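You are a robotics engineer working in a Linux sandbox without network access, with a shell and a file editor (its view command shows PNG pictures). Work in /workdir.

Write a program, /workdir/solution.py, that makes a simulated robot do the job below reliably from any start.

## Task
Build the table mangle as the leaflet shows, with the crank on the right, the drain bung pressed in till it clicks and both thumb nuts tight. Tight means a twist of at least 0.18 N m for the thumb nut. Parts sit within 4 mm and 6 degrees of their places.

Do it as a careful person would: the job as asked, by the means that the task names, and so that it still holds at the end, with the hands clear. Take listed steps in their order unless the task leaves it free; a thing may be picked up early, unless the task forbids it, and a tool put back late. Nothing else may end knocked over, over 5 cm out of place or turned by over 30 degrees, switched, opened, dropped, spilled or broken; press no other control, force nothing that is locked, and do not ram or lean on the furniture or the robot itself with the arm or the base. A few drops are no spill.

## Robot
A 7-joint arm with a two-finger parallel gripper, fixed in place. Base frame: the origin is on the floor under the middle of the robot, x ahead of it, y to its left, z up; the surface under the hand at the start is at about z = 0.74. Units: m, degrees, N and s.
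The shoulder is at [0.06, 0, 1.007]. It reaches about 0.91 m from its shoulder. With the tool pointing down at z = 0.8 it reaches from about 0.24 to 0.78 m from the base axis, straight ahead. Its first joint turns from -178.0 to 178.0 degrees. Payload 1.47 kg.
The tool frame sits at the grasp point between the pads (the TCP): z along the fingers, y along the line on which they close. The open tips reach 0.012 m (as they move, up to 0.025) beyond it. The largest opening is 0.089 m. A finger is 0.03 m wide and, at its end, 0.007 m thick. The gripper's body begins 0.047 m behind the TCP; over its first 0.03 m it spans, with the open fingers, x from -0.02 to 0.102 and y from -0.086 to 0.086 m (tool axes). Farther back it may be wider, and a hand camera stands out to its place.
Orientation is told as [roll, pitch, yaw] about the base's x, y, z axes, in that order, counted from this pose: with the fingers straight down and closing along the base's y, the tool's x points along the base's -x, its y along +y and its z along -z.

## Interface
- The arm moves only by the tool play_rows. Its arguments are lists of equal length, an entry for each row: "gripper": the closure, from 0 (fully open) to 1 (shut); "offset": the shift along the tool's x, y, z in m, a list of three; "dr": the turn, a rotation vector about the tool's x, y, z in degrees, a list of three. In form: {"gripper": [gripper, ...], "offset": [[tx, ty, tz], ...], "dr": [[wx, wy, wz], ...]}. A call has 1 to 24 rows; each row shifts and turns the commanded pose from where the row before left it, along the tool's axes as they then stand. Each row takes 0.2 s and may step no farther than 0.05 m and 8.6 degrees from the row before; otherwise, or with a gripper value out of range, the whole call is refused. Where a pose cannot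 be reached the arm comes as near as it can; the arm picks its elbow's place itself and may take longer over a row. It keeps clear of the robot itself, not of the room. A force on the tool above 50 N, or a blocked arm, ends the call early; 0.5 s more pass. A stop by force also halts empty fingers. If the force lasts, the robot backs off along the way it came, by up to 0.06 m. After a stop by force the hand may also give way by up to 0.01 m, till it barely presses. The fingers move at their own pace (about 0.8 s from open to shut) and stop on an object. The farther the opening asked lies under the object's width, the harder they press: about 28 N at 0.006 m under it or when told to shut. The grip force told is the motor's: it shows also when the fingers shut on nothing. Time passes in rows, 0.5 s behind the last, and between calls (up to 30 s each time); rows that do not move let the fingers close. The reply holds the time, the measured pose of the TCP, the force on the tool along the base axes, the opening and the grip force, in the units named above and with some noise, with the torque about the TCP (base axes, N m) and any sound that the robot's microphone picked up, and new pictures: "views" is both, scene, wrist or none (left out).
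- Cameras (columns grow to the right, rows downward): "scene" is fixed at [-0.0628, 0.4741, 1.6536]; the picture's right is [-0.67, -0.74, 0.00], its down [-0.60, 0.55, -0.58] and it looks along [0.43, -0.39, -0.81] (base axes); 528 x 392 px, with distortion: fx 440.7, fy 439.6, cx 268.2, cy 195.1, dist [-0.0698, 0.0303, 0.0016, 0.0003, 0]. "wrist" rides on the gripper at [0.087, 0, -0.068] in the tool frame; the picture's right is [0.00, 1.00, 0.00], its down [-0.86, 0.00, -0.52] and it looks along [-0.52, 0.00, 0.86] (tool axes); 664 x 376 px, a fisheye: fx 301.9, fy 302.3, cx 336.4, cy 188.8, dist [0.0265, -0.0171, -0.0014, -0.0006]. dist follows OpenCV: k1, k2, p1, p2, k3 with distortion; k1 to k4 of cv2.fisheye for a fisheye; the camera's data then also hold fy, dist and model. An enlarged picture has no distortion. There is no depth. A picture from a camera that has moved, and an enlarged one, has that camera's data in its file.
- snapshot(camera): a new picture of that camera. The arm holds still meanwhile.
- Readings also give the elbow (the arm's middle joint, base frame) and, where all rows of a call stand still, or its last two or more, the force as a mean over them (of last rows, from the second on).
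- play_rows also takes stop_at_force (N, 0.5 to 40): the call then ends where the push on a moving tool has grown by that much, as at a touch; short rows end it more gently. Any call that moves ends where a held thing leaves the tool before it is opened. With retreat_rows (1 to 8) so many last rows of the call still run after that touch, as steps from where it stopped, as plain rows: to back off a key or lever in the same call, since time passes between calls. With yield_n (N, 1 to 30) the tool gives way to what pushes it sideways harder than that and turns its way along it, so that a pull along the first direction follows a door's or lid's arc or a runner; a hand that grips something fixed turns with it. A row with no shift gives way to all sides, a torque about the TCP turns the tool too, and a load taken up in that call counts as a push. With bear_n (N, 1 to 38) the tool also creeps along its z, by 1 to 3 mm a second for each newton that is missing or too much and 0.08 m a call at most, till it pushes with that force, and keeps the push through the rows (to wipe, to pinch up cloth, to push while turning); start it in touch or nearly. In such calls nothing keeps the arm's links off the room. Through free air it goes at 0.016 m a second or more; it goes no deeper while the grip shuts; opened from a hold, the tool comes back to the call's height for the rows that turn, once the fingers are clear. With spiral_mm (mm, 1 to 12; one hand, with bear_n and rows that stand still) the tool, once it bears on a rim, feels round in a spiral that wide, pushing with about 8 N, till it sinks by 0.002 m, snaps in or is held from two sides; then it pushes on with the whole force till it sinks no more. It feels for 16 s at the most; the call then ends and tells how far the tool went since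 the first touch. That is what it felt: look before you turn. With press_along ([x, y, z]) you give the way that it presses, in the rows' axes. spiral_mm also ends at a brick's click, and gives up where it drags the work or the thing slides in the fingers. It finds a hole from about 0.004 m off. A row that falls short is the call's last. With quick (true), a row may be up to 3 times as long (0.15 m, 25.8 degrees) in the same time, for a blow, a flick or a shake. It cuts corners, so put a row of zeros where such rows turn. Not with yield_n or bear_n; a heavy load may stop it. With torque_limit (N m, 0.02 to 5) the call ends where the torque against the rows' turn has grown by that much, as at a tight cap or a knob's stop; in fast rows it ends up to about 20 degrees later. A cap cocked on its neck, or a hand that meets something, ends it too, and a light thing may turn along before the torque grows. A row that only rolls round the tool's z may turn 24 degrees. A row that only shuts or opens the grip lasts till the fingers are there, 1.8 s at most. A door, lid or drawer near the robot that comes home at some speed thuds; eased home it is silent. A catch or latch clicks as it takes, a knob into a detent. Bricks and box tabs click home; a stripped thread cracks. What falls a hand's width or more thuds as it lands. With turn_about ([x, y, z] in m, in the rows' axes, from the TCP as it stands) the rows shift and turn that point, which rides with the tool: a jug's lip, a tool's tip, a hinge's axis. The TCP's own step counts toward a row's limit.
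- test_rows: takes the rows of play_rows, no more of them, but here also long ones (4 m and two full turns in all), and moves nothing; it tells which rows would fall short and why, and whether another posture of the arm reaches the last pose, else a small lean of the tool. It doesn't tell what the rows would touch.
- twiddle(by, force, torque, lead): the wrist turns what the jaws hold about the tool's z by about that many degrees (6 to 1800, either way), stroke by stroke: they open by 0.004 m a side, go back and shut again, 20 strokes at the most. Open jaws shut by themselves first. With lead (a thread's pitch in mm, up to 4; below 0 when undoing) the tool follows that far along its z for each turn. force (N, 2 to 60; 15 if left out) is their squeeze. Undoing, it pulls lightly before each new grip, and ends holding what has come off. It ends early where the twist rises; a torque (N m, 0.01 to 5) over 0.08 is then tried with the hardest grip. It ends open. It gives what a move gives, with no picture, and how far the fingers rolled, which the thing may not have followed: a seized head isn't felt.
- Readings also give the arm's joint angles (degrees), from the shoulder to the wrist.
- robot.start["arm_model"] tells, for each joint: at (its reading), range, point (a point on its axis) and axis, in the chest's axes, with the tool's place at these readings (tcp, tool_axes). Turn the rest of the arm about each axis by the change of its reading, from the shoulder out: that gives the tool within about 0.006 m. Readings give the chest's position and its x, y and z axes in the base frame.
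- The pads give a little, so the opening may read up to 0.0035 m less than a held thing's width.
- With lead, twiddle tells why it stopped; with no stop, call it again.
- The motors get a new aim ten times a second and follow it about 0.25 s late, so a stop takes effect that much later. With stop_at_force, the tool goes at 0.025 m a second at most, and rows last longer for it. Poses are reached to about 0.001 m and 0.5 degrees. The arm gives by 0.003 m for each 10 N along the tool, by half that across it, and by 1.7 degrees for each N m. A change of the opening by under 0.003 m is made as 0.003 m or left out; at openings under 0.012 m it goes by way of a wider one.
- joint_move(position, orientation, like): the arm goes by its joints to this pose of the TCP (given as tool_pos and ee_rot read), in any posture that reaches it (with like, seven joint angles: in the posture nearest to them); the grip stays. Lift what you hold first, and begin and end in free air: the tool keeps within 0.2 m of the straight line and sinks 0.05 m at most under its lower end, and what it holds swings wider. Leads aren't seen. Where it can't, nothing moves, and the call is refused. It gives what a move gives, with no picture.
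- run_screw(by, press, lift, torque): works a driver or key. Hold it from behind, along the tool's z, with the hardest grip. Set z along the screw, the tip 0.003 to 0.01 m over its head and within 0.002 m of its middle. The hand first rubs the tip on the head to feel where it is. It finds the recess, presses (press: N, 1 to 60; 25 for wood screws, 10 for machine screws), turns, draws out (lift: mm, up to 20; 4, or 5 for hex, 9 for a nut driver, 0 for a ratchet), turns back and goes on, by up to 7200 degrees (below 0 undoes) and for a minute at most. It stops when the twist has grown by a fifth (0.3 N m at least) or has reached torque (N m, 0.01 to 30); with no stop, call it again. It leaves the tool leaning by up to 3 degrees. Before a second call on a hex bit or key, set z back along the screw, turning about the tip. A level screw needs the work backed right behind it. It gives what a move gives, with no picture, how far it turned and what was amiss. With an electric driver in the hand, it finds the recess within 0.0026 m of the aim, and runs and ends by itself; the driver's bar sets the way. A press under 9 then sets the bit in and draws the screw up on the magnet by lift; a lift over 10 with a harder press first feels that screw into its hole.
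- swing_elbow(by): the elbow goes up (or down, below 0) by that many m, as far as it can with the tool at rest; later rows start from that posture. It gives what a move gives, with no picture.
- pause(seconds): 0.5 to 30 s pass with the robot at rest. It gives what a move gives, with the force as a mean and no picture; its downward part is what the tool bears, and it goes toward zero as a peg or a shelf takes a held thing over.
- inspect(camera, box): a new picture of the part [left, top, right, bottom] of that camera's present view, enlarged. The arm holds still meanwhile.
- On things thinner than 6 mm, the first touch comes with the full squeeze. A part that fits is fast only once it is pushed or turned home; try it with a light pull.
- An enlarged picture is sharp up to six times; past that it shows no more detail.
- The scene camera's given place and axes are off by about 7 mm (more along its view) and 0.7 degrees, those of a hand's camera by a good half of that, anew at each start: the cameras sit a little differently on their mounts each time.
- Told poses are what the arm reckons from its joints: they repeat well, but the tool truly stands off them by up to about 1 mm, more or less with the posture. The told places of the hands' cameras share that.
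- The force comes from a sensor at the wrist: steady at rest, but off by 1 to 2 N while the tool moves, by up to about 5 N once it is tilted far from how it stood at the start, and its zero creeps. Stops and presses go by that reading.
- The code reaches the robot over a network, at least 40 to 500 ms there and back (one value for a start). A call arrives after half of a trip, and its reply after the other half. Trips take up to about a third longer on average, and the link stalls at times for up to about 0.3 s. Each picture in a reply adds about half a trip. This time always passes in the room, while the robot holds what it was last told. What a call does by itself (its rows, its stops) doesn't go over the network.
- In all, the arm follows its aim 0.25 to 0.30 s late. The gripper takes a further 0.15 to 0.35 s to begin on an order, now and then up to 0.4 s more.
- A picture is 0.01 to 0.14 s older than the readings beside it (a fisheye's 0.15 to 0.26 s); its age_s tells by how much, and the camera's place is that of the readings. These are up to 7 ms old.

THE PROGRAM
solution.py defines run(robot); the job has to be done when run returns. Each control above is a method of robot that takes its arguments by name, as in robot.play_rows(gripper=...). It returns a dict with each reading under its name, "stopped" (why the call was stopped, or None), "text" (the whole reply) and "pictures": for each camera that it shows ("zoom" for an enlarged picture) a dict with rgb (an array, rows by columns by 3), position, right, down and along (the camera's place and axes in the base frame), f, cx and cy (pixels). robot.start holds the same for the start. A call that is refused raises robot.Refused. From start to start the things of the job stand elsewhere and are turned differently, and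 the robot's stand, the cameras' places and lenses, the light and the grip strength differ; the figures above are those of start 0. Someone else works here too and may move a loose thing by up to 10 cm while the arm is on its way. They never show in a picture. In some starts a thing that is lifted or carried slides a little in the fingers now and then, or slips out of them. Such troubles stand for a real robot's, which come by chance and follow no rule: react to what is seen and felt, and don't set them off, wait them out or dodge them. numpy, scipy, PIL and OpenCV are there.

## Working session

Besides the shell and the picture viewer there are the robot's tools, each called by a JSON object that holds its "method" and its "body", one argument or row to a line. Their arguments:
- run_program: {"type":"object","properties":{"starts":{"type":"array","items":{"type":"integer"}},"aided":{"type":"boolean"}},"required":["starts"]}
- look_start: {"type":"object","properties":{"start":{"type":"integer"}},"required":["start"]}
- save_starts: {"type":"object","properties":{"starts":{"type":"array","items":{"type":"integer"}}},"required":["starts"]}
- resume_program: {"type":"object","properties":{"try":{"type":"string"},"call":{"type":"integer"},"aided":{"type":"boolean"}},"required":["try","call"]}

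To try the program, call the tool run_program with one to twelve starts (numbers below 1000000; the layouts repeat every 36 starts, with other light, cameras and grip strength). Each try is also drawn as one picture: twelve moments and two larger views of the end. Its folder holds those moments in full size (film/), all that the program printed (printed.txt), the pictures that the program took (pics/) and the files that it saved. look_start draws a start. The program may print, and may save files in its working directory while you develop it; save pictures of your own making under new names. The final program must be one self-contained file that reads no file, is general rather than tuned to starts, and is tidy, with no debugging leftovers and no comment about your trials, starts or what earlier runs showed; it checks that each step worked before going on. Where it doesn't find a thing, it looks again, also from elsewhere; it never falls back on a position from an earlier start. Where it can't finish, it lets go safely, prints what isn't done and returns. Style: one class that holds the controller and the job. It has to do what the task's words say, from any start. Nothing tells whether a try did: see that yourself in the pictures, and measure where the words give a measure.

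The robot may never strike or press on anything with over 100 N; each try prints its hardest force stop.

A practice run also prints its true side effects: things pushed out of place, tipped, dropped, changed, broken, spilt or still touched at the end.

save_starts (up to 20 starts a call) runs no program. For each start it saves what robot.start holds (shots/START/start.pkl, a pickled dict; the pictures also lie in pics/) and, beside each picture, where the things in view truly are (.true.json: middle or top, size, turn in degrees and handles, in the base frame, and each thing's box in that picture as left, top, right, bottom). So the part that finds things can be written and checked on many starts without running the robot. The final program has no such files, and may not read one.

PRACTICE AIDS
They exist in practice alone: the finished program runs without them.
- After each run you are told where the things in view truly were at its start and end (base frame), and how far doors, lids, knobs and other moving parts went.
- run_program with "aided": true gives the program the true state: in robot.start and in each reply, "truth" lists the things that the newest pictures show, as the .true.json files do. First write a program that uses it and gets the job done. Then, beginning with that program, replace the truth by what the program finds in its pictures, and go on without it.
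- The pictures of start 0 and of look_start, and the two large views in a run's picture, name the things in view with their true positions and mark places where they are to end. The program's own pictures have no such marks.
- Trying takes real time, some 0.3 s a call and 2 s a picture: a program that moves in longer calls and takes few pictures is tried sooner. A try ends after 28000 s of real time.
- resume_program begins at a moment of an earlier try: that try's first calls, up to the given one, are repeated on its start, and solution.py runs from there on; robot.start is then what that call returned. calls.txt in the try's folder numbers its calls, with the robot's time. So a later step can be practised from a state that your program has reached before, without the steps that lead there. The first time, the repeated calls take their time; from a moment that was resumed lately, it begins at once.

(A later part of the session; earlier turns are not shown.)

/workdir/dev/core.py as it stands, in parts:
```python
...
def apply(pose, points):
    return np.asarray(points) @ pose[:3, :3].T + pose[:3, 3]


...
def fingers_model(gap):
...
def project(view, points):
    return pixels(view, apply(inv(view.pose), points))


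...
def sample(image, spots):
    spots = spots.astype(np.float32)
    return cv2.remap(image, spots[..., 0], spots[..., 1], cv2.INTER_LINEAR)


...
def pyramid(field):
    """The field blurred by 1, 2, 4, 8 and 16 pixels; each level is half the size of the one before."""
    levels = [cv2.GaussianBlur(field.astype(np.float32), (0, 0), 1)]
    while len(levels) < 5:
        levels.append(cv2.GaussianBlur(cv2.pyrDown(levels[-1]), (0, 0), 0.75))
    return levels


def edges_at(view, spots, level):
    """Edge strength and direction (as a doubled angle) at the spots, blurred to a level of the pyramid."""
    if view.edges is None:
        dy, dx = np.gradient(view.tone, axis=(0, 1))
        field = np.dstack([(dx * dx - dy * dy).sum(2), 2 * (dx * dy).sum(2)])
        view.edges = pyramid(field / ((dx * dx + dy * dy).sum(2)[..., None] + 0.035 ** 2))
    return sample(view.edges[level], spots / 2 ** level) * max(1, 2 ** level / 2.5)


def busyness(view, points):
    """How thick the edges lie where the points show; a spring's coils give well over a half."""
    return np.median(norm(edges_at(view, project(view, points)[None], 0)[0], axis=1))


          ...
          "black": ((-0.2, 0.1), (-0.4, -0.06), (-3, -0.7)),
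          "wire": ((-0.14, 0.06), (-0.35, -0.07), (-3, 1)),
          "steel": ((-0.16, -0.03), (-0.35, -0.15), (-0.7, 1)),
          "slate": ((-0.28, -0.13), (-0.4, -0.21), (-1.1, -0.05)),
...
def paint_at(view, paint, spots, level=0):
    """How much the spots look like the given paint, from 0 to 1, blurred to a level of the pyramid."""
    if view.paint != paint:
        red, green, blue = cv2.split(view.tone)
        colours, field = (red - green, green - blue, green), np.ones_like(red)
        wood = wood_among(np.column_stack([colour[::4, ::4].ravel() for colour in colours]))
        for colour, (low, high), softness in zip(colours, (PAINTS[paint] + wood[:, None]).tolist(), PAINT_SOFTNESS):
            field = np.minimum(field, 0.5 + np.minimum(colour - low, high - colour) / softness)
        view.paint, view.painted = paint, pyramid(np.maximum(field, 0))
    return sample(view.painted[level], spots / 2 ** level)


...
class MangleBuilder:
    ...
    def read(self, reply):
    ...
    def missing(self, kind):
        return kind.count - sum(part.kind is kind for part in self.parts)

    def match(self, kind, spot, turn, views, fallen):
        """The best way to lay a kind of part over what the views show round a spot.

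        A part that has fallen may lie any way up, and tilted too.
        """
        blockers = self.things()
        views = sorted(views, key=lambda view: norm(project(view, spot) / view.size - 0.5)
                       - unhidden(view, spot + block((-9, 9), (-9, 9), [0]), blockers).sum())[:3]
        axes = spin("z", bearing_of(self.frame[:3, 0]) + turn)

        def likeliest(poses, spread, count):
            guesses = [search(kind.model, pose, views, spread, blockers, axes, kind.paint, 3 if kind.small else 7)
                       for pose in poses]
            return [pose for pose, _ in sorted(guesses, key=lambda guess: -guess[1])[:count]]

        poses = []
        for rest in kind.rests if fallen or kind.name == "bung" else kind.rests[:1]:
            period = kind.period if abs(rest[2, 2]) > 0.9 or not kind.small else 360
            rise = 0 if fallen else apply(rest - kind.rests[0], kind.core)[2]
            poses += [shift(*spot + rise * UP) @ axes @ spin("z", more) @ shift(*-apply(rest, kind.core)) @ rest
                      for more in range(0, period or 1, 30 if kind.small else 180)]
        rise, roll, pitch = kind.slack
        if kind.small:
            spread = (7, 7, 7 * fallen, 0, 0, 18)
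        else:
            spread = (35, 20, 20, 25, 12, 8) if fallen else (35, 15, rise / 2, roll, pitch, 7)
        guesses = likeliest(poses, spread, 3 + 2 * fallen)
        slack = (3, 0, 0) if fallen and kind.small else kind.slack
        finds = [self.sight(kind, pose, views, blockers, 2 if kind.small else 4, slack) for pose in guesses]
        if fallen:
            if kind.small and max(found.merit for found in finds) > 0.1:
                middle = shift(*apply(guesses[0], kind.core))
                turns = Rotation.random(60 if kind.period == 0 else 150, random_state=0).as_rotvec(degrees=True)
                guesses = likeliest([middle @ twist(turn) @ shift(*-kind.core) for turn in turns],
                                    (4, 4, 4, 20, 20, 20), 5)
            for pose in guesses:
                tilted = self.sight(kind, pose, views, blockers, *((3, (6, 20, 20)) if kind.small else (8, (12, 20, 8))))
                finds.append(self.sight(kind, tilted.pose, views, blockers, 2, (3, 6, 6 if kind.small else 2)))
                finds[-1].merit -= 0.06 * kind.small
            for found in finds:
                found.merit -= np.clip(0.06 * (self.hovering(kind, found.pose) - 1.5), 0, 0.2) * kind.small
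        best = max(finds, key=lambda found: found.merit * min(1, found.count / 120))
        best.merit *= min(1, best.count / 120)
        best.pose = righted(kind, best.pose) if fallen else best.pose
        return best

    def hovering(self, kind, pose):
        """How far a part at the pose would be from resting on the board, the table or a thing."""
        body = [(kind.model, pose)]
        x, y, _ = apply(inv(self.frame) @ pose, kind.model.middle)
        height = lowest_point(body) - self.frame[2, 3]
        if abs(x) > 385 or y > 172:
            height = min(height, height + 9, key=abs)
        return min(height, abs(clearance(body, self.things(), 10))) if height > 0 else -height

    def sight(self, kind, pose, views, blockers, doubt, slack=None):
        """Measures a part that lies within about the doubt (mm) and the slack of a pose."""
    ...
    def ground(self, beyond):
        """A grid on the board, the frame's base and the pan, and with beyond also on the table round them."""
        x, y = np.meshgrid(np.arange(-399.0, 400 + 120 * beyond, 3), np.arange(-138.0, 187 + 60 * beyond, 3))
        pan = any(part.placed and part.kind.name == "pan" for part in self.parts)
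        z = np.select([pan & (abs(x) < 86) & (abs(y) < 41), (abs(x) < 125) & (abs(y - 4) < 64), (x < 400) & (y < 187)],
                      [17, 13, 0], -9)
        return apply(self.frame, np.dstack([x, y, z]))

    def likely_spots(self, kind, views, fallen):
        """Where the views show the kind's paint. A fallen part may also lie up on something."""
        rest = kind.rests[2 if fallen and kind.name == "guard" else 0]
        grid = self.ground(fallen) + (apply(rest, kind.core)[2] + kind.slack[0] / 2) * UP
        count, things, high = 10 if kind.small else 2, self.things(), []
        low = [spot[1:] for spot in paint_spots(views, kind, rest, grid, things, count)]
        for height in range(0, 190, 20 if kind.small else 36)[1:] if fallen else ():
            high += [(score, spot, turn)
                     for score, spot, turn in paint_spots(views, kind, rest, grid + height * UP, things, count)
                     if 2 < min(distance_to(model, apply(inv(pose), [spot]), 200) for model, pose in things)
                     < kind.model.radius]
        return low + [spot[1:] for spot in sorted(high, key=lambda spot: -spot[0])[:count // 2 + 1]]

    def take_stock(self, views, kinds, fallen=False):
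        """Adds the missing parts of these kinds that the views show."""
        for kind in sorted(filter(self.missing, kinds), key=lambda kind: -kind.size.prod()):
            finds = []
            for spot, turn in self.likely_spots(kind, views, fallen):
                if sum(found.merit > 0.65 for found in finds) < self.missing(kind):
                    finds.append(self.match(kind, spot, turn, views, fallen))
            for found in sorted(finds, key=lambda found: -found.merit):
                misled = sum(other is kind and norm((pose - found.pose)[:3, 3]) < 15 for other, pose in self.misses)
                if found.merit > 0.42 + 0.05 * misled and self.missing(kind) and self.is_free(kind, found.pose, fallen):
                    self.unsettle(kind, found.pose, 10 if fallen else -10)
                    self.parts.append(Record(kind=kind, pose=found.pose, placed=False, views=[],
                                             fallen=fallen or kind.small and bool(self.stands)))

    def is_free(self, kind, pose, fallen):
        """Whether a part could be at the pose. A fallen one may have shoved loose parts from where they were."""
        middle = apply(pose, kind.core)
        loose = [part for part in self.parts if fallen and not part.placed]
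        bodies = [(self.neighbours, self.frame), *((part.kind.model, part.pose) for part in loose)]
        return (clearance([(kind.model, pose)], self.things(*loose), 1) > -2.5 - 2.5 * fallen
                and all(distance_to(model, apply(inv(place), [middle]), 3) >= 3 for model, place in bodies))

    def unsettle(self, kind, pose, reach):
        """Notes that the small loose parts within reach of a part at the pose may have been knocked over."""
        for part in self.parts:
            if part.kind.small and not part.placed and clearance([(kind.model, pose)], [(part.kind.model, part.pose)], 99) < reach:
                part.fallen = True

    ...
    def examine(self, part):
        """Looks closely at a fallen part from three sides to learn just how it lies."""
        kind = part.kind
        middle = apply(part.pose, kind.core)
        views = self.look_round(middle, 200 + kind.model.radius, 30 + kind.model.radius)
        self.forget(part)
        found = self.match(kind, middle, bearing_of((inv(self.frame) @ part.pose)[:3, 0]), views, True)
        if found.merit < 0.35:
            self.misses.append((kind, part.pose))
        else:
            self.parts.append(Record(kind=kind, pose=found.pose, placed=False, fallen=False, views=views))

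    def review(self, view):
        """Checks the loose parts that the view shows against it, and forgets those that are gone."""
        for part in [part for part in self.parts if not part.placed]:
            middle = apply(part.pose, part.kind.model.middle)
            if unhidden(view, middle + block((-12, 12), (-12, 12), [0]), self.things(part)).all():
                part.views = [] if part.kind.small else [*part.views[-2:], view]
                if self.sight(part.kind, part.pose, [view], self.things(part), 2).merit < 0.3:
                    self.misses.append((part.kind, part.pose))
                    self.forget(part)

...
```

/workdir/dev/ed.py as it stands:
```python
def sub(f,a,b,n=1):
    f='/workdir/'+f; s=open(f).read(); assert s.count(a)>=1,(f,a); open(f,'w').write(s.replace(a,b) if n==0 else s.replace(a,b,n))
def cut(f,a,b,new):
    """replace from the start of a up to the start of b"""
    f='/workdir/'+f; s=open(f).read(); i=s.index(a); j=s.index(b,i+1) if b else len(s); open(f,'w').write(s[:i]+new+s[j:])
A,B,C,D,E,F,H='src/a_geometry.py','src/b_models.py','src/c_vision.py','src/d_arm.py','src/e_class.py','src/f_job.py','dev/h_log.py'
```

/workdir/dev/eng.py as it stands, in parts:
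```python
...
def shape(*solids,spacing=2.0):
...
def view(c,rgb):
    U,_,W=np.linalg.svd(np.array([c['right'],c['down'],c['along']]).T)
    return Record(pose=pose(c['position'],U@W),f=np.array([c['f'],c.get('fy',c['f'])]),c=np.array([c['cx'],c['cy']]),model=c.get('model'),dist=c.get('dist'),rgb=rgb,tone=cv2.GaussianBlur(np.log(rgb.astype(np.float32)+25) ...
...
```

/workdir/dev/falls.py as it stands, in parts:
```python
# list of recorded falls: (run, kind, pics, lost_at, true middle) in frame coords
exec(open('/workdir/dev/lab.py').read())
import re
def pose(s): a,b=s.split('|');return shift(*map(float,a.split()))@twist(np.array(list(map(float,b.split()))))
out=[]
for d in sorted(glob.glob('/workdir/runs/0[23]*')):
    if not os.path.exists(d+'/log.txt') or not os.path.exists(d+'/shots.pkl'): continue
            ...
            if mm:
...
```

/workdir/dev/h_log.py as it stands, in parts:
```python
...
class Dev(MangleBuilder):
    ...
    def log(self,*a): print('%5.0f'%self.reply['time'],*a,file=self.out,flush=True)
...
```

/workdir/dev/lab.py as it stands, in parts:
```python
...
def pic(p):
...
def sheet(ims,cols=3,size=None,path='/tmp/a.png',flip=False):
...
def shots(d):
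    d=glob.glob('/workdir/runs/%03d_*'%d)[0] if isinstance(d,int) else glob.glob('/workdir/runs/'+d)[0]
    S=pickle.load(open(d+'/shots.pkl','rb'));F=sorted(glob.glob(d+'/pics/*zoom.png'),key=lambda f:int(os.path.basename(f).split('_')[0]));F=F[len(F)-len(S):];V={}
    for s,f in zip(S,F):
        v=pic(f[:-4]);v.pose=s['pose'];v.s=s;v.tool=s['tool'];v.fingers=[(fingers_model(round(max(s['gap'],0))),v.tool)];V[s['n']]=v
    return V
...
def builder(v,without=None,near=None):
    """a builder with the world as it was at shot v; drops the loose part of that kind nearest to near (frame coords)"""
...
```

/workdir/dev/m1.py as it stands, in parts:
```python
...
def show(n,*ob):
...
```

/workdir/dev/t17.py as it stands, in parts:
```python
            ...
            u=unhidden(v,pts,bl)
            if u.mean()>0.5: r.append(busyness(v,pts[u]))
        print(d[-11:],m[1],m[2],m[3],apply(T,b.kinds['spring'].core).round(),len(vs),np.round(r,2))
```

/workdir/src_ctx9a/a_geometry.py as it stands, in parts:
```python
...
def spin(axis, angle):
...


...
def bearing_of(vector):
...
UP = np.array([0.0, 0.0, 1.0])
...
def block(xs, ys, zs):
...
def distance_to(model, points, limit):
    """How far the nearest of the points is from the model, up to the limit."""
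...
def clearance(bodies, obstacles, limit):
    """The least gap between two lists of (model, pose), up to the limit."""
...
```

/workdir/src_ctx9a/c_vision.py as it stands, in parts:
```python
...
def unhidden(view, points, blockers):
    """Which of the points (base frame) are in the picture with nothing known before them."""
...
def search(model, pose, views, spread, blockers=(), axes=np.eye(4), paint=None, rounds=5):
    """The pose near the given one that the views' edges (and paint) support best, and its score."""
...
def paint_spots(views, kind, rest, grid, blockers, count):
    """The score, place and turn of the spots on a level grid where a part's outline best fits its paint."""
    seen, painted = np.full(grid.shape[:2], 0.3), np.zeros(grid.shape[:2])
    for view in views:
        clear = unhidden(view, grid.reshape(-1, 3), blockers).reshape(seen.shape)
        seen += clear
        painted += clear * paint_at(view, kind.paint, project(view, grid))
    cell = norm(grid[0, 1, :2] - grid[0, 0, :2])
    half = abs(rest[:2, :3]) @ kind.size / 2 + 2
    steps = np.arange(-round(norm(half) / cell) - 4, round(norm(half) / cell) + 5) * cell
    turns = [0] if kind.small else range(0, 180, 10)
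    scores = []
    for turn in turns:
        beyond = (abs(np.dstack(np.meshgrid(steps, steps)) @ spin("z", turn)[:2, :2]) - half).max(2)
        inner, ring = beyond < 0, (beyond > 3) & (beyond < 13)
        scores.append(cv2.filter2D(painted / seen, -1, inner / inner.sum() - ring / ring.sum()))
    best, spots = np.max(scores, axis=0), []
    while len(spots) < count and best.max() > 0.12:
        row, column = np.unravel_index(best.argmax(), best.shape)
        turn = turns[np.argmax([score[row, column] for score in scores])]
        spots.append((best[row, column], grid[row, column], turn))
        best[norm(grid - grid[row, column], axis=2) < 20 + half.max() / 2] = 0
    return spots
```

```bash
cd /workdir; python3 dev/falls.py > /tmp/falls.txt; cat > dev/falls.txt <<'EOF'
('029_start23', 'block', [52, 53, 54, 55], [-51.0, 106.0, 91.0], [40.0, 100.0, 14.0])
('029_start23', 'nut', [104, 105, 106, 107], [-115.0, 112.0, 103.0], [-56.0, 80.0, 10.0])
('031_start24', 'bearing', [111, 112, 113, 114], [23.0, 110.0, 69.0], [108.0, 111.0, 13.0])
('031_start24', 'crank roller', [129, 130, 131, 132], [66.0, 117.0, 116.0], [76.0, 103.0, 23.0])
('031_start25', 'bung', [25, 26, 27, 28], [-68.0, 99.0, 146.0], [-15.0, 128.0, 8.0])
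('031_start25', 'block', [70, 71, 72, 73], [297.0, 26.0, 72.0], [376.0, -13.0, 13.0])
('031_start25', 'block', [90, 91, 92, 93], [150.0, 1.0, 246.0], [317.0, -15.0, 13.0])
('031_start29', 'pan', [13, 14, 15, 16], [-30.0, 134.0, 65.0], [-72.0, 136.0, 20.0])
('031_start29', 'bung', [29, 30, 31, 32], [-61.0, -100.0, 166.0], [-86.0, -114.0, 8.0])
('031_start31', 'bearing', [23, 24, 25, 26], [-111.0, 18.0, 237.0], [-188.0, 79.0, 35.0])
('033_start35', 'nut', [77, 78, 79, 80], [-145.0, 109.0, 171.0], [-145.0, 114.0, 9.0])
('033_start37', 'spring', [74, 75, 76, 77], [127.0, 19.0, 235.0], [244.0, 3.0, 7.0])
('033_start45', 'crank roller', [58, 59, 60, 61], [253.0, -89.0, 54.0], [224.0, -105.0, 28.0])
('033_start45', 'crank roller', [68, 69, 70, 71], [269.0, -2.0, 216.0], [235.0, -60.0, 23.0])
('033_start45', 'bar', [123, 124, 125, 126], [-85.0, 122.0, 125.0], [-147.0, 119.0, 12.0])
('034_start39', 'pan', [13, 14, 15, 16], [-241.0, 109.0, 86.0], [-247.0, 98.0, 45.0])
('034_start39', 'bung', [38, 39, 40, 41], [55.0, -28.0, 26.0], [69.0, -28.0, 26.0])
('034_start39', 'bung', [126, 127, 128, 129], [35.0, 10.0, 108.0], [25.0, 20.0, 27.0])
('034_start39', 'block', [184, 185, 186, 187], [105.0, -0.0, 250.0], [361.0, 90.0, 17.0])
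('034_start39', 'spring', [198, 199, 200, 201], [-9.0, 106.0, 65.0], [9, 95, 8])
('034_start40', 'block', [81, 82, 83, 84], [167.0, 110.0, 72.0], [163.0, 98.0, 19.0])
('034_start40', 'spring', [112, 113, 114, 115], [-120.0, 107.0, 105.0], [-85.0, 110.0, 8.0])
('034_start40', 'guard', [180, 181, 182, 183], [135.0, 126.0, 86.0], [173.0, 136.0, 30.0])
('034_start41', 'block', [65, 66, 67, 68], [321.0, 5.0, 71.0], [355,-10,13])
('034_start44', 'block', [52, 53, 54, 55], [80.0, 110.0, 72.0], [153.0, 111.0, 13.0])
('034_start44', 'spring', [95, 96, 97, 98], [-147.0, 107.0, 104.0], [-120, 90, 8])
('034_start46', 'bearing', [30, 31, 32, 33], [-119.0, 38.0, 217.0], [-148.0, 74.0, 13.0])
('034_start46', 'crank roller', [54, 55, 56, 57], [290.0, 118.0, 96.0], [232,-35,23])
('034_start47', 'spring', [98, 99, 100, 101], [-133.0, 70.0, 210.0], [88,131,7])
('034_start50', 'pan', [13, 14, 15], [-229.0, 70.0, 99.0], [-240,70,36])
EOF
cat > dev/t18.py <<'EOF'
# regression of the search for fallen parts: t18.py [filter words]
exec(open('/workdir/dev/lab.py').read())
for l in open('/workdir/dev/falls.txt'):
    if not all(w in l for w in sys.argv[1:]): continue
    run,name,pics,lost,true=eval(l);V=shots(run);vs=[V[n] for n in pics];b=builder(vs[-1]);k=b.kinds[name];b.stands=[0]
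    k.lost_at=apply(b.frame,np.array(lost,float));t=time.time();ms=[];m0=b.match
    def match(*a):
        f=m0(*a);ms.append((f.merit,apply(inv(b.frame)@f.pose,k.core)));return f
    b.match=match;n=len(b.parts);b.take_stock(vs,[k],True)
    got=[apply(inv(b.frame)@p.pose,k.core) for p in b.parts[n:]]
    print(run,name,'OK ' if got and norm(got[0]-true)<22 else 'BAD',[g.round().tolist() for g in got],' '.join('%.2f%s'%(m,'*'*int(norm(p-true)<22)) for m,p in ms),'%.0fs'%(time.time()-t),flush=True)
EOF
python3 -c "
import numpy as np
d=np.array([465-310.5,-380+410.2]);a=np.radians(135);print(np.array([[np.cos(a),-np.sin(a)],[np.sin(a),np.cos(a)]])@d)"
cat > /tmp/e2.py <<'EOF'
exec(open('/workdir/dev/ed.py').read())
sub(C,'''        view.paint, view.painted = paint, pyramid(np.maximum(field, 0))
''','''        if paint == "coils":
            field = np.minimum(field, 4 * cv2.GaussianBlur(norm(edges_of(view)[0], axis=2), (0, 0), 2.5) - 1.5)
        view.paint, view.painted = paint, pyramid(np.maximum(field, 0))
''')
cut(C,'def edges_at(','def busyness','''def edges_of(view):
    """The pyramid of edge strength and direction (as a doubled angle)."""
    if view.edges is None:
        dy, dx = np.gradient(view.tone, axis=(0, 1))
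        field = np.dstack([(dx * dx - dy * dy).sum(2), 2 * (dx * dy).sum(2)])
        view.edges = pyramid(field / ((dx * dx + dy * dy).sum(2)[..., None] + 0.035 ** 2))
    return view.edges


def edges_at(view, spots, level):
    return sample(edges_of(view)[level], spots / 2 ** level) * max(1, 2 ** level / 2.5)


''')
sub(C,'''          "steel":''','''          "coils": ((-0.14, 0.16), (-0.35, 0.06), (-3, 0)),
          "steel":''')
EOF
python3 /tmp/e2.py; cat > /tmp/v.py <<'EOF'
exec(open('/workdir/dev/lab.py').read())
ims=[]
for run,ns in (('034_start39',(199,200)),('034_start44',(95,)),('034_start47',(99,))):
    V=shots(run)
    for n in ns:
        v=V[n];im=v.rgb[...,::-1].copy();pa=(255*paint_at(v,'coils',np.dstack(np.meshgrid(np.arange(im.shape[1]),np.arange(im.shape[0]))).astype(float))).clip(0,255).astype(np.uint8)
        ims.append((im,np.dstack([pa]*3)))
sheet([i[0] for i in ims]+[i[1] for i in ims],4,480)
EOF
python3 /tmp/v.py
```

```text
[-130.60262249   87.8933729 ]
```

View /tmp/a.png

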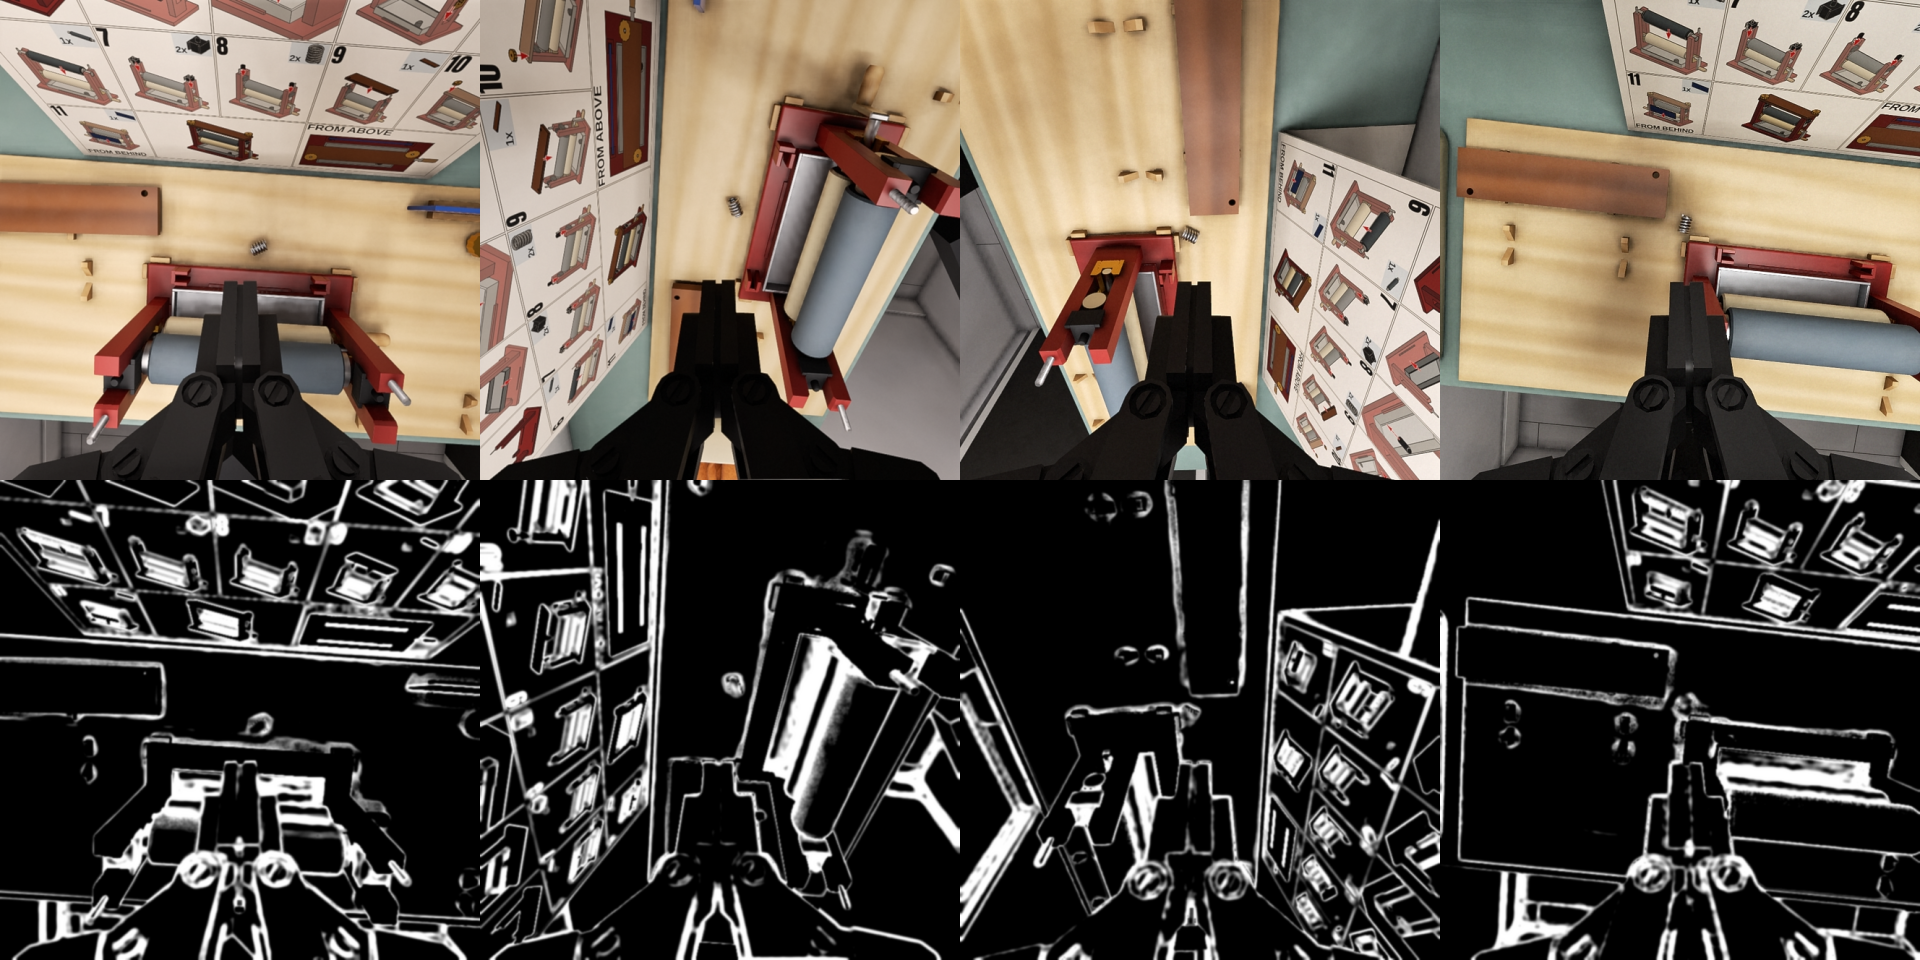

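```bash
cd /workdir; cat > /tmp/v.py <<'EOF'
exec(open('/workdir/dev/lab.py').read())
ims=[]
for run,ns,p in (('034_start39',(199,200),(9,95,8)),('034_start44',(95,),(-120,90,8)),('034_start47',(99,),(-130,88,8))):
    V=shots(run)
    for n in ns:
        v=V[n];im=v.rgb[...,::-1].copy();g=v.tone[...,1]
        e=cv2.GaussianBlur(abs(g-cv2.GaussianBlur(g,(0,0),1.5)),(0,0),2);e=cv2.erode(e,np.ones((7,7)))
        u=project(v,apply(v.s['frame'],np.array(p,float))).astype(int);print(im.shape,e[u[1]-5:u[1]+5,u[0]-5:u[0]+5].mean(),v.focal[0]/norm(v.pose[:3,3]-apply(v.s['frame'],np.array(p,float))))
        pa=(255*e/0.08).clip(0,255).astype(np.uint8)
        ims.append((im,np.dstack([pa]*3)))
sheet([i[1] for i in ims],4,480)
EOF
python3 /tmp/v.py
```

```text
(664, 664, 3) 0.08397386 1.136644831378939
(664, 664, 3) 0.08305946 1.1806162761139842
(664, 664, 3) 0.10890297 1.1121460876321234
(664, 664, 3) 0.12683052 1.1471691535597455
```

View /tmp/a.png

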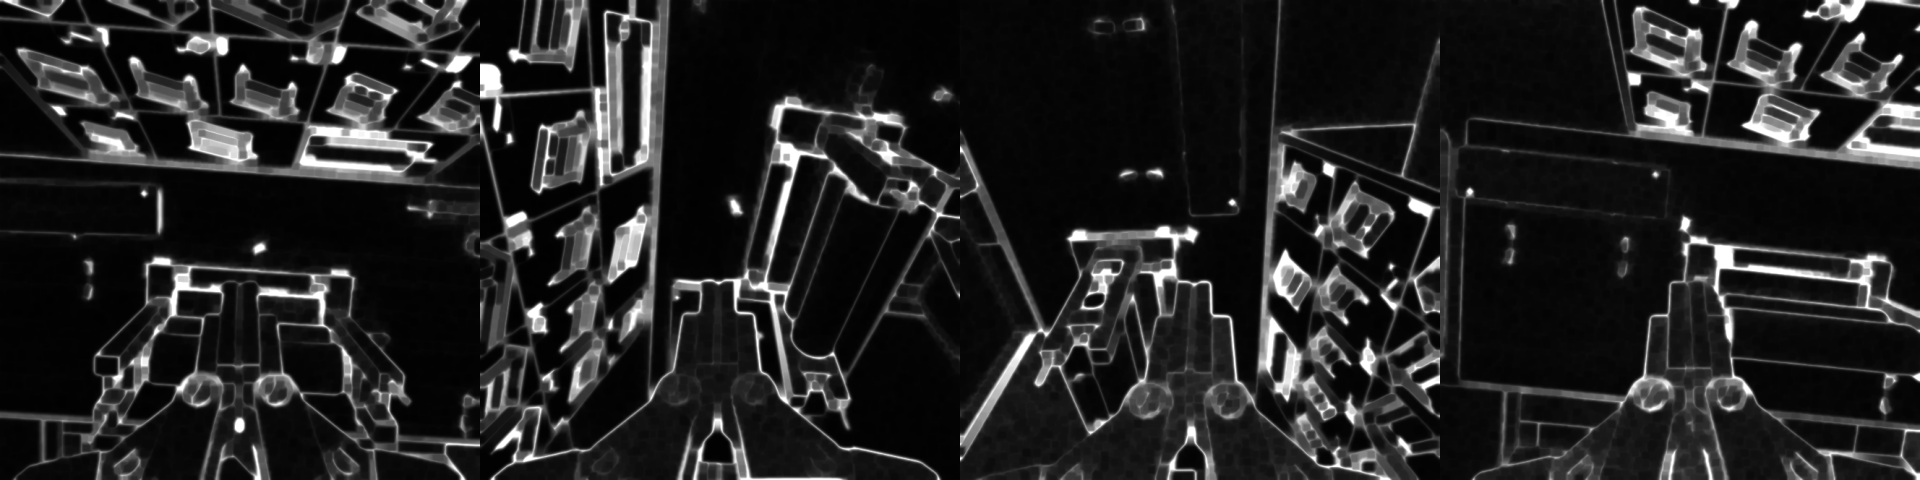

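```bash
cd /workdir; cp src_ctx9a/c_vision.py src/c_vision.py; sed -i 's/\[88,131,7\]/[-130,88,8]/' dev/falls.txt; grep -l take_stock dev/*.py; cat > /tmp/e2.py <<'EOF'
exec(open('/workdir/dev/ed.py').read())
sub(C,'''        view.paint, view.painted = paint, pyramid(np.maximum(field, 0))
''','''        if paint == "coils":
            stripes = cv2.GaussianBlur(abs(green - cv2.GaussianBlur(green, (0, 0), 1.5)), (0, 0), 2)
            field = np.minimum(field, cv2.erode(stripes, np.ones((5, 5))) / 0.04 - 0.6)
        view.paint, view.painted = paint, pyramid(np.maximum(field, 0))
''')
sub(C,'''          "steel":''','''          "coils": ((-0.14, 0.12), (-0.35, 0.04), (-3, 1)),
          "steel":''')
sub(C,'''paint_at(view, kind.paint, project(view, grid))''','''paint_at(view, "coils" if kind.paint == "wire" else kind.paint, project(view, grid))''')
cut(E,'    def likely_spots','    def is_free','''    def likely_spots(self, kind, views, fallen):
        """Where the views show the kind's paint. A fallen part may also lie up on something."""
        rest = kind.rests[2 if fallen and kind.name == "guard" else 0]
        grid = self.ground(fallen) + (apply(rest, kind.core)[2] + kind.slack[0] / 2) * UP
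        count, things, high = 10 if kind.small else 2, self.things(), []
        low = [(score - self.unlikeliness(kind, spot), spot, turn)
               for score, spot, turn in paint_spots(views, kind, rest, grid, things, count + 5 * fallen)
               if distance_to(self.neighbours, apply(inv(self.frame), [spot]), 3) >= 3]
        for height in range(0, 190, 20 if kind.small else 36)[1:] if fallen else ():
            high += [(score - self.unlikeliness(kind, spot), spot, turn)
                     for score, spot, turn in paint_spots(views, kind, rest, grid + height * UP, things, count)
                     if 2 < min(distance_to(model, apply(inv(pose), [spot]), 200) for model, pose in things)
                     < kind.model.radius]
        return [spot[1:] for spots, most in ((low, count), (high, count // 2 + 1))
                for spot in sorted(spots, key=lambda spot: -spot[0])[:most]]

    def unlikeliness(self, kind, spot):
        """What speaks against a find: its distance from where the part was lost, and earlier false finds there."""
        distance = 0 if kind.lost_at is None else norm((spot - kind.lost_at)[:2])
        misled = sum(other is kind and norm(place - spot) < 20 for other, place in self.misses)
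        return min(distance, 450) / 3000 + 0.08 * misled

    def take_stock(self, views, kinds, fallen=False):
        """Adds the missing parts of these kinds that the views show."""
        for kind in sorted(filter(self.missing, kinds), key=lambda kind: -kind.size.prod()):
            finds = []
            for spot, turn in self.likely_spots(kind, views, fallen):
                if sum(found.merit > 0.6 for found in finds) < self.missing(kind):
                    finds.append(self.match(kind, spot, turn, views, fallen))
                    finds[-1].merit -= self.unlikeliness(kind, apply(finds[-1].pose, kind.core))
            for found in sorted(finds, key=lambda found: -found.merit):
                if found.merit > 0.4 and self.missing(kind) and self.is_free(kind, found.pose, fallen):
                    self.unsettle(kind, found.pose, 10 if fallen else -10)
                    self.parts.append(Record(kind=kind, pose=found.pose, placed=False, views=[],
                                             fallen=fallen or kind.small and bool(self.stands)))

''')
sub(E,'''np.arange(-399.0, 400 + 120 * beyond, 3)''','''np.arange(-399.0, 400 + 60 * beyond, 3)''')
cut(E,'        blockers = self.things()\n        views = sorted','        poses = []\n','''        blockers = self.things()
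        shown = [unhidden(view, spot + block((-9, 9), (-9, 9), [0]), blockers).mean() for view in views]
        ranks = [norm(project(view, spot) / view.size - 0.5) - 4 * share for view, share in zip(views, shown)]
        views = [views[index] for index in np.argsort(ranks)[:3]]
        axes = spin("z", bearing_of(self.frame[:3, 0]) + turn)

        def likeliest(poses, spread, count):
            guesses = [search(kind.model, pose, views, spread, blockers, axes, kind.paint, 3 if kind.small else 7)
                       for pose in poses]
            guesses.sort(key=lambda guess: self.overlap(kind, guess[0]) / 50 * fallen - guess[1])
            return [pose for pose, _ in guesses[:count]]

''')
sub(E,'''if kind.small and max(found.merit for found in finds) > 0.1:''','''if kind.small and max(found.merit for found in finds) > 0.15:''')
sub(E,'''                found.merit -= np.clip(0.06 * (self.hovering(kind, found.pose) - 1.5), 0, 0.2) * kind.small
''','''                found.merit -= np.clip(0.06 * (self.hovering(kind, found.pose) - 1.5), 0, 0.2) * kind.small
                found.merit -= max(0, self.overlap(kind, found.pose) - 3) / 20
                found.merit *= np.clip(sum(shown) / 1.7, 0.5, 1) if kind.small else 1
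''')
sub(E,'''    def hovering(self''','''    def overlap(self, kind, pose):
        """How deep a part at the pose would reach into the frame and what is fitted to it."""
        loose = [part for part in self.parts if not part.placed]
        return -min(0, clearance([(kind.model, pose)], self.things(*loose), 1))

    def hovering(self''')
sub(E,'self.misses.append((kind, part.pose))','self.misses.append((kind, middle))')
sub(E,'self.misses.append((part.kind, part.pose))','self.misses.append((part.kind, middle))')
EOF
python3 /tmp/e2.py; sed -n '/^def distance_to/,/^def lowest/p' src/a_geometry.py; (python3 dev/t18.py spring > /tmp/r1.txt &  python3 dev/t18.py crank > /tmp/r2.txt; wait); cat /tmp/r1.txt /tmp/r2.txt
```

```text
dev/core.py
dev/h_log.py
dev/t18.py
dev/t4.py
def distance_to(model, points, limit):
    """How far the nearest of the points is from the model, up to the limit."""
    points = points[(abs(points - model.middle) < model.half + limit).all(1)] if limit > 0 else points
    for planes, (low, high) in zip(model.faces, model.bounds) if len(points) else ():
        outside = np.maximum(low - points, points - high).max(1)
        near = outside < limit
        if near.any():
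            depth = (points[near] @ planes[:, :3].T + planes[:, 3]).max(1)
            limit = min(limit, np.maximum(depth, outside[near]).min())
    return limit


def lowest_point(bodies):
033_start37 spring OK  [[244.0, 3.0, 7.0]] 0.64* 0.64 0.46 0.19 0.22 0.34 0.30 0.52 0.42 0.32 0.29 0.54 0.20 0.54 0.45 0.17 379s
034_start39 spring OK  [[6.0, 97.0, 9.0]] 0.60* 0.45 0.31 0.41 0.15 0.31 0.37 0.69 21s
034_start40 spring OK  [[-85.0, 110.0, 9.0]] 0.97* 3s
034_start44 spring OK  [[-122.0, 89.0, 4.0]] 0.55* 0.57 0.30 0.57 0.39 0.40 0.44 0.41 0.31 0.24 25s
034_start47 spring BAD [[75.0, 34.0, 40.0]] 0.38* 0.49 0.25 0.20 0.29 0.12 0.47 0.25 0.24 0.32 0.12 0.23 0.47 27s
031_start24 crank roller OK  [[76.0, 103.0, 23.0]] 0.70* 4sbash: 27835 Killed                     python3 dev/t18.py crank > /tmp/r2.txt
```

```bash
cd /workdir; cat > /tmp/e3.py <<'EOF'
exec(open('/workdir/dev/ed.py').read())
cut('dev/lab.py','    for s,f in zip(S,F):\n        v=pic(f[:-4]);v.pose=s','_K={}','''    class Lazy(dict):
        def __missing__(self,n):
            s,f=next((s,f) for s,f in zip(S,F) if s['n']==n)
            v=pic(f[:-4]);v.pose=s['pose'];v.s=s;v.n=n;v.tool=s['tool'];v.fingers=[(fingers_model(round(max(s['gap'],0))),v.tool)];self[n]=v;return v
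    V=Lazy();V.S=S
    return V
''')
sub('dev/t17.py','r.append(busyness(v,pts[u]))',"r.append(paint_at(v,'coils',project(v,pts[u])[None]).mean())")
EOF
python3 /tmp/e3.py; python3 dev/t17.py | awk '{print}' | cut -c4-
```

```text
9_start4 0.52 0.58 185 [-86.  17.  26.] 4 []
9_start4 0.77 0.67 123 [-97. 204. -11.] 4 [0.05]
_start31 0.48 0.56 211 [-85.  28.  27.] 4 [0.19 0.28]
_start31 0.59 0.62 360 [79. 36. 39.] 4 [0.09 0.07 0.15 0.08]
_start31 0.47 0.54 302 [-68.  35.  37.] 4 [0.27 0.53 0.34]
_start31 0.50 0.63 267 [-31.  29.  61.] 4 [0.   0.31 0.02]
_start31 0.63 0.62 359 [79. 36. 40.] 4 [0.09 0.07 0.15 0.07]
_start31 0.40 0.54 365 [198. 199.  -1.] 4 [0.   0.   0.1  0.08]
_start31 0.79 0.79 123 [-303.  242.   -4.] 4 [0.05]
_start31 0.47 0.60 167 [-69.  32.  18.] 4 [0.12 0.03]
_start31 0.48 0.55 305 [-68.  34.  36.] 4 [0.25 0.54 0.31]
_start31 0.52 0.67 263 [-27.  30.  68.] 4 [0.01 0.1 ]
_start31 0.61 0.61 363 [79. 36. 41.] 4 [0.06 0.08 0.16 0.08]
_start31 0.41 0.50 371 [ 13. 198.  -0.] 4 [0.   0.02 0.01]
_start34 0.95 0.86 314 [176.  -8.  10.] 3 [0.4  0.54 0.83]
_start34 0.83 0.89 364 [240.  65.   9.] 3 [0.85 0.59 0.9 ]
_start35 0.56 0.75 362 [239. -23.  10.] 3 [0.64 0.52 0.69]
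_start37 0.74 0.80 363 [271.   5.  10.] 3 [0.69 0.45 0.55]
_start37 0.73 0.89 116 [-73.  36.  15.] 4 []
_start37 0.53 0.72 365 [244.   3.   7.] 3 [0.72 0.62 0.4 ]
_start37 0.40 0.62 362 [240.  36.   7.] 3 [0.72 0.68 0.74]
_start37 0.46 0.70 354 [240.  64.   7.] 3 [0.75 0.72 0.67]
_start37 0.48 0.68 365 [239.  65.   6.] 3 [0.76 0.78 0.85]
_start37 0.41 0.66 363 [241.  66.   6.] 3 [0.75 0.78 0.8 ]
_start37 0.46 0.67 365 [241.  67.   6.] 3 [0.77 0.82 0.8 ]
_start37 0.48 0.71 362 [240.  66.   7.] 3 [0.79 0.77 0.65]
_start37 0.53 0.74 360 [240.  65.   7.] 3 [0.77 0.68 0.65]
_start37 0.44 0.60 280 [69. 31. 22.] 6 [0.   0.02 0.06 0.   0.  ]
_start39 0.41 0.55 355 [-72.  37.  38.] 4 [0.07 0.06 0.46 0.13]
_start39 0.42 0.80 80 [71. -4. 25.] 4 [0.]
_start39 0.41 0.64 118 [304. 256.   5.] 4 [0.12]
_start39 0.44 0.66 367 [203. 200.   1.] 4 [0.01 0.   0.55]
_start39 0.87 0.83 122 [525.  87.   6.] 4 [0.09]
_start39 0.43 0.57 241 [75. 36. 35.] 6 [0.13 0.32 0.06 0.02]
_start39 0.48 0.63 363 [-78.  37.  37.] 6 [0.05 0.38 0.05]
_start39 0.46 0.56 372 [-194.  199.    0.] 6 [0.13 0.23 0.19]
_start39 0.47 0.62 368 [-78.  36.  37.] 6 [0.05 0.39 0.04]
_start39 0.46 0.56 359 [75. 37. 38.] 6 [0.39 0.05 0.03]
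_start40 0.76 0.85 370 [159. 123.   9.] 3 [0.82 0.61 0.73]
_start40 0.51 0.82 160 [80. 22. 15.] 4 []
_start40 0.46 0.60 265 [-74.  37.  36.] 4 [0.07 0.31 0.15]
_start40 0.50 0.63 363 [-202.  199.   -2.] 4 [0.25 0.22 0.46 0.1 ]
_start40 0.97 0.82 369 [-85. 110.   8.] 4 [0.51 0.71 0.74 0.75]
_start40 0.80 0.81 366 [-85. 110.  10.] 3 [0.83 0.8  0.79]
_start40 0.76 0.82 124 [514.  84.   7.] 4 [0.19]
_start40 0.78 0.86 361 [ -8. 113.  10.] 3 [0.92 0.39 0.67]
_start44 0.67 0.74 371 [173.  99.  11.] 3 [0.83 0.69 0.81]
_start44 0.61 0.90 67 [507.  67.   9.] 4 [0.03]
_start44 0.43 0.64 274 [62. 37. 35.] 4 [0.08 0.02 0.1 ]
_start44 0.54 0.77 78 [522.  43.   3.] 4 [0.13]
_start44 0.54 0.67 123 [254. 231.  -6.] 4 [0.03]
_start44 1.06 0.81 119 [190. 206.  -0.] 4 [0.05]
_start44 0.45 0.63 240 [-234.  204.    2.] 6 [0.26 0.38]
_start44 0.44 0.57 345 [46. 28. 61.] 6 [0.01 0.01 0.   0.  ]
_start47 0.84 0.82 364 [240. -25.  12.] 3 [0.79 0.58 0.71]
_start47 0.63 1.00 54 [521.  72.   4.] 4 [0.22]
_start47 0.42 0.55 365 [-201.  199.   -2.] 4 [0.38 0.3  0.48 0.07]
_start47 0.60 0.66 360 [-135.  195.   13.] 4 [0.45 0.49 0.57 0.45]
_start47 0.47 0.64 321 [75. 34. 40.] 4 [0.25 0.   0.2 ]
```

```bash
cd /workdir; cat > /tmp/e3.py <<'EOF'
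exec(open('/workdir/dev/ed.py').read())
sub(C,'''"coils" if kind.paint == "wire" else kind.paint''','kind.paint')
sub(C,'''          "wire": ((-0.14, 0.06), (-0.35, -0.07), (-3, 1)),\n''','')
sub(B,'"wire"','"coils"')
EOF
python3 /tmp/e3.py; cat dev/t4.py; cat > dev/t19.py <<'EOF'
# last-look and examine regression for a kind: merit and shift against the logged result
exec(open('/workdir/dev/lab.py').read())
import re
name=sys.argv[1]
for d in sorted(glob.glob('/workdir/runs/03[1-4]*')):
    if not os.path.exists(d+'/shots.pkl'): continue
    V=shots(os.path.basename(d));L=open(d+'/log.txt').read().split('\n');step=''
    for l in L:
        if '==' in l: step=l
        m=re.search(r'picked pic (\d+) merit ([\d.]+) firm ([\d.]+) moved \[(.*?)\|(.*?)\]',l)
        if m and name in step:
            v=V[int(m[1])];b=builder(v);k=b.kinds[name];p=min(b.loose(k),key=lambda p:norm((p.pose-v.tool)[:2,3]))
            f=b.sight(k,p.pose,[v],b.things(p),3);print(d[-11:],m[1],m[2],m[3],m[4],'-> %.2f %.2f'%(f.merit,f.firm),(inv(p.pose)@f.pose)[:3,3].round(1))
EOF
(python3 dev/t18.py spring > /tmp/r1.txt &  python3 dev/t19.py spring > /tmp/r2.txt; wait); cat /tmp/r1.txt /tmp/r2.txt
```

```text
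# offline detection test: t4.py GLOB...
exec(open('/workdir/dev/lab.py').read())
def load(d):
    if os.path.exists(d+'/survey.pkl'):
        S,V=survey(d);V=V[:9]if '011' in d else V[:8];return S['frame'],V[-8:]
    V=shots(os.path.basename(d));C=inv(V[6].tool)@V[6].pose
    for i in range(1,6): V[i].pose=V[i].tool@C
    return V[6].s['frame'],[V[i] for i in range(1,9)]
class Spy(MangleBuilder):
    def match(s,kind,*a):
        f=super().match(kind,*a);s.finds.append((kind,f));return f
def test(d):
    n=int(d.split('start')[1]);F,V=load(d)
    class R: start=pickle.load(open(f'/workdir/shots/{n%36}/start.pkl','rb'))
    b=Spy(R);b.finds=[];b.frame=F;t=time.time();b.take_stock(V,list(b.kinds.values()));tr=truth(n);line=[]
    for kind,f in b.finds:
        c=apply(f.pose,kind.model.middle);e=min([norm(x['c']-c) for x in tr if x['name']==kind.name] or [99])
        if e<8 and f.merit<0.7 or e>=8 and f.merit>0.3: line.append(f"{'' if e<8 else '!'}{kind.name[:3]} {f.merit:.2f}"+(f" e{e:.0f}" if 2.5<e<30 else ''))
    return f"{n} {time.time()-t:.0f}s missing {[k.name for k in b.kinds.values() if b.missing(k)]} "+' '.join(line)
if __name__=='__main__':
    for r in multiprocessing.Pool(2).imap(test,[d for g in sys.argv[1:] for d in sorted(glob.glob('/workdir/runs/'+g))]): print(r,flush=True)
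033_start37 spring OK  [[244.0, 4.0, 8.0]] 0.59* 0.44 0.27 0.06 0.13 0.27 0.21 0.39 0.42 -0.12 0.29 0.38 0.21 0.30 0.30 0.15 33s
034_start39 spring OK  [[6.0, 96.0, 8.0]] 0.57* 0.46 0.28 0.06 0.04 0.05 0.37 0.22 0.12 0.24 0.33 27s
034_start40 spring OK  [[-85.0, 110.0, 8.0]] 0.80* 3s
034_start44 spring OK  [[-122.0, 88.0, 3.0]] 0.56* 0.40 0.07 0.51 0.28 0.44 0.39 0.31 0.17 0.22 23s
034_start47 spring BAD [[120.0, 188.0, 9.0]] 0.44* 0.30 0.27 0.20 0.43 0.08 0.58 0.23 0.22 0.15 0.27 0.30 0.36 23s
031_start25 108 0.94 0.96 0.1 -0.3 -0.3  -> 1.01 0.98 [ 0.1 -0.3 -0.3]
031_start25 112 0.95 0.91 -0.2 -0.1 -0.4  -> 0.97 0.91 [-0.2 -0.2 -0.4]
031_start27 90 0.87 0.93 0.8 -0.3 -0.0  -> 0.87 0.94 [ 0.8 -0.2 -0.4]
031_start27 94 0.93 0.94 0.2 0.8 -0.1  -> 0.75 0.90 [ 0.2  0.8 -0.1]
031_start29 81 0.86 0.92 0.0 -0.1 -0.4  -> 0.94 0.93 [ 0.1 -0.2 -0.3]
031_start29 85 0.90 0.91 -3.1 -0.4 -0.1  -> 1.02 0.92 [-3.  -0.4 -0.1]
033_start34 57 0.91 0.90 0.2 -0.3 -0.3  -> 0.96 0.72 [-0.1 -0.3 -0. ]
033_start34 61 0.84 0.72 -0.0 -0.1 -0.1  -> 0.68 0.80 [ 0.3  0.4 -0.1]
033_start34 67 0.78 0.83 -0.7 -0.2 -0.3  -> 0.92 0.89 [-0.7 -0.2 -0.1]
033_start35 63 0.69 0.84 -1.1 -0.9 -0.0  -> 0.54 0.81 [-1.1 -1.  -0. ]
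033_start35 67 0.88 0.90 0.5 -0.3 -0.3  -> 0.94 0.90 [ 0.5 -0.3 -0.3]
033_start37 68 0.91 0.95 -1.4 0.1 -0.3  -> 0.90 0.93 [-0.4  0.1  0. ]
033_start37 72 0.76 0.80 0.3 -0.3 -0.3  -> 0.76 0.80 [ 0.5 -0.3 -0.2]
033_start37 88 0.77 0.88 -0.1 0.1 0.3  -> 0.60 0.88 [-0.1  0.1  0.3]
033_start37 94 0.57 0.69 -0.1 2.6 -0.2  -> 0.37 0.65 [-0.2  2.1  4.8]
033_start37 100 0.65 0.78 0.4 1.3 -0.3  -> 0.44 0.75 [-0.1  0.2 -5.1]
033_start37 106 0.58 0.74 -0.2 1.9 1.7  -> 0.47 0.75 [-0.   0.9  0.4]
033_start37 112 0.59 0.73 -0.2 1.3 1.4  -> 0.55 0.86 [-0.   0.5  0.4]
033_start37 118 0.60 0.74 -0.1 0.9 -1.0  -> 0.50 0.83 [-0.1  0.6 -0.3]
033_start37 124 0.63 0.83 0.4 -0.4 -0.1  -> 0.53 0.80 [ 0.  -0.5  0. ]
033_start37 130 0.67 0.86 -0.0 -0.3 -0.0  -> 0.49 0.82 [ 0.  -0.3 -0.1]
033_start37 136 0.65 0.79 -0.3 0.9 -0.8  -> 0.49 0.79 [0.  0.2 0. ]
033_start37 151 0.55 0.78 -0.0 0.2 0.6  -> 0.48 0.78 [-0.   0.2  0.7]
033_start43 98 0.93 0.96 -3.0 -0.3 -0.2  -> 0.91 0.96 [-3.  -0.3 -0.2]
033_start43 102 0.96 0.90 -0.9 -0.4 0.1  -> 0.89 0.92 [-0.9 -0.3 -0.1]
033_start45 113 0.84 0.87 -2.6 -1.8 -0.0  -> 0.76 0.86 [-2.6 -1.9 -0. ]
033_start45 117 0.71 0.72 0.6 0.3 -0.2  -> 0.67 0.69 [ 0.6  0.4 -0.2]
033_start50 50 0.85 0.73 -0.9 -0.1 -0.3  -> 0.83 0.74 [-0.9 -0.2 -0.3]
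033_start50 54 0.93 0.65 -1.4 -0.0 -0.2  -> 0.86 0.78 [-0.3 -0.1 -0.3]
034_start39 196 0.85 0.80 -0.5 -0.4 -0.3  -> 0.98 0.90 [-0.5 -0.4 -0.2]
034_start39 221 0.95 0.71 -1.8 -0.2 -0.1  -> 0.95 0.88 [-1.1 -0.1 -0.2]
034_start40 110 0.83 0.96 0.0 -0.0 -0.3  -> 0.82 0.95 [ 0.  -0.  -0.3]
034_start40 136 1.16 0.98 -0.6 0.1 -0.1  -> 1.23 0.98 [-0.5  0.1  0. ]
034_start40 140 0.72 0.66 0.1 -0.4 -0.4  -> 0.90 0.84 [1.2 0.  0.1]
034_start42 58 0.86 0.92 -0.1 -0.5 -0.3  -> 0.89 0.93 [-0.1 -0.5 -0.3]
034_start42 62 0.68 0.82 -1.1 -0.3 -0.1  -> 0.82 0.82 [-1.1 -0.3 -0.1]
034_start44 93 0.56 0.66 -0.5 -0.4 -0.2  -> 0.54 0.69 [-0.5 -0.3 -0.2]
034_start44 112 0.94 0.94 0.1 -0.2 -0.2  -> 0.89 0.95 [ 0.2 -0.2 -0.2]
034_start47 96 0.87 0.82 0.1 0.9 0.0  -> 0.93 0.87 [0.  0.9 0.1]
```

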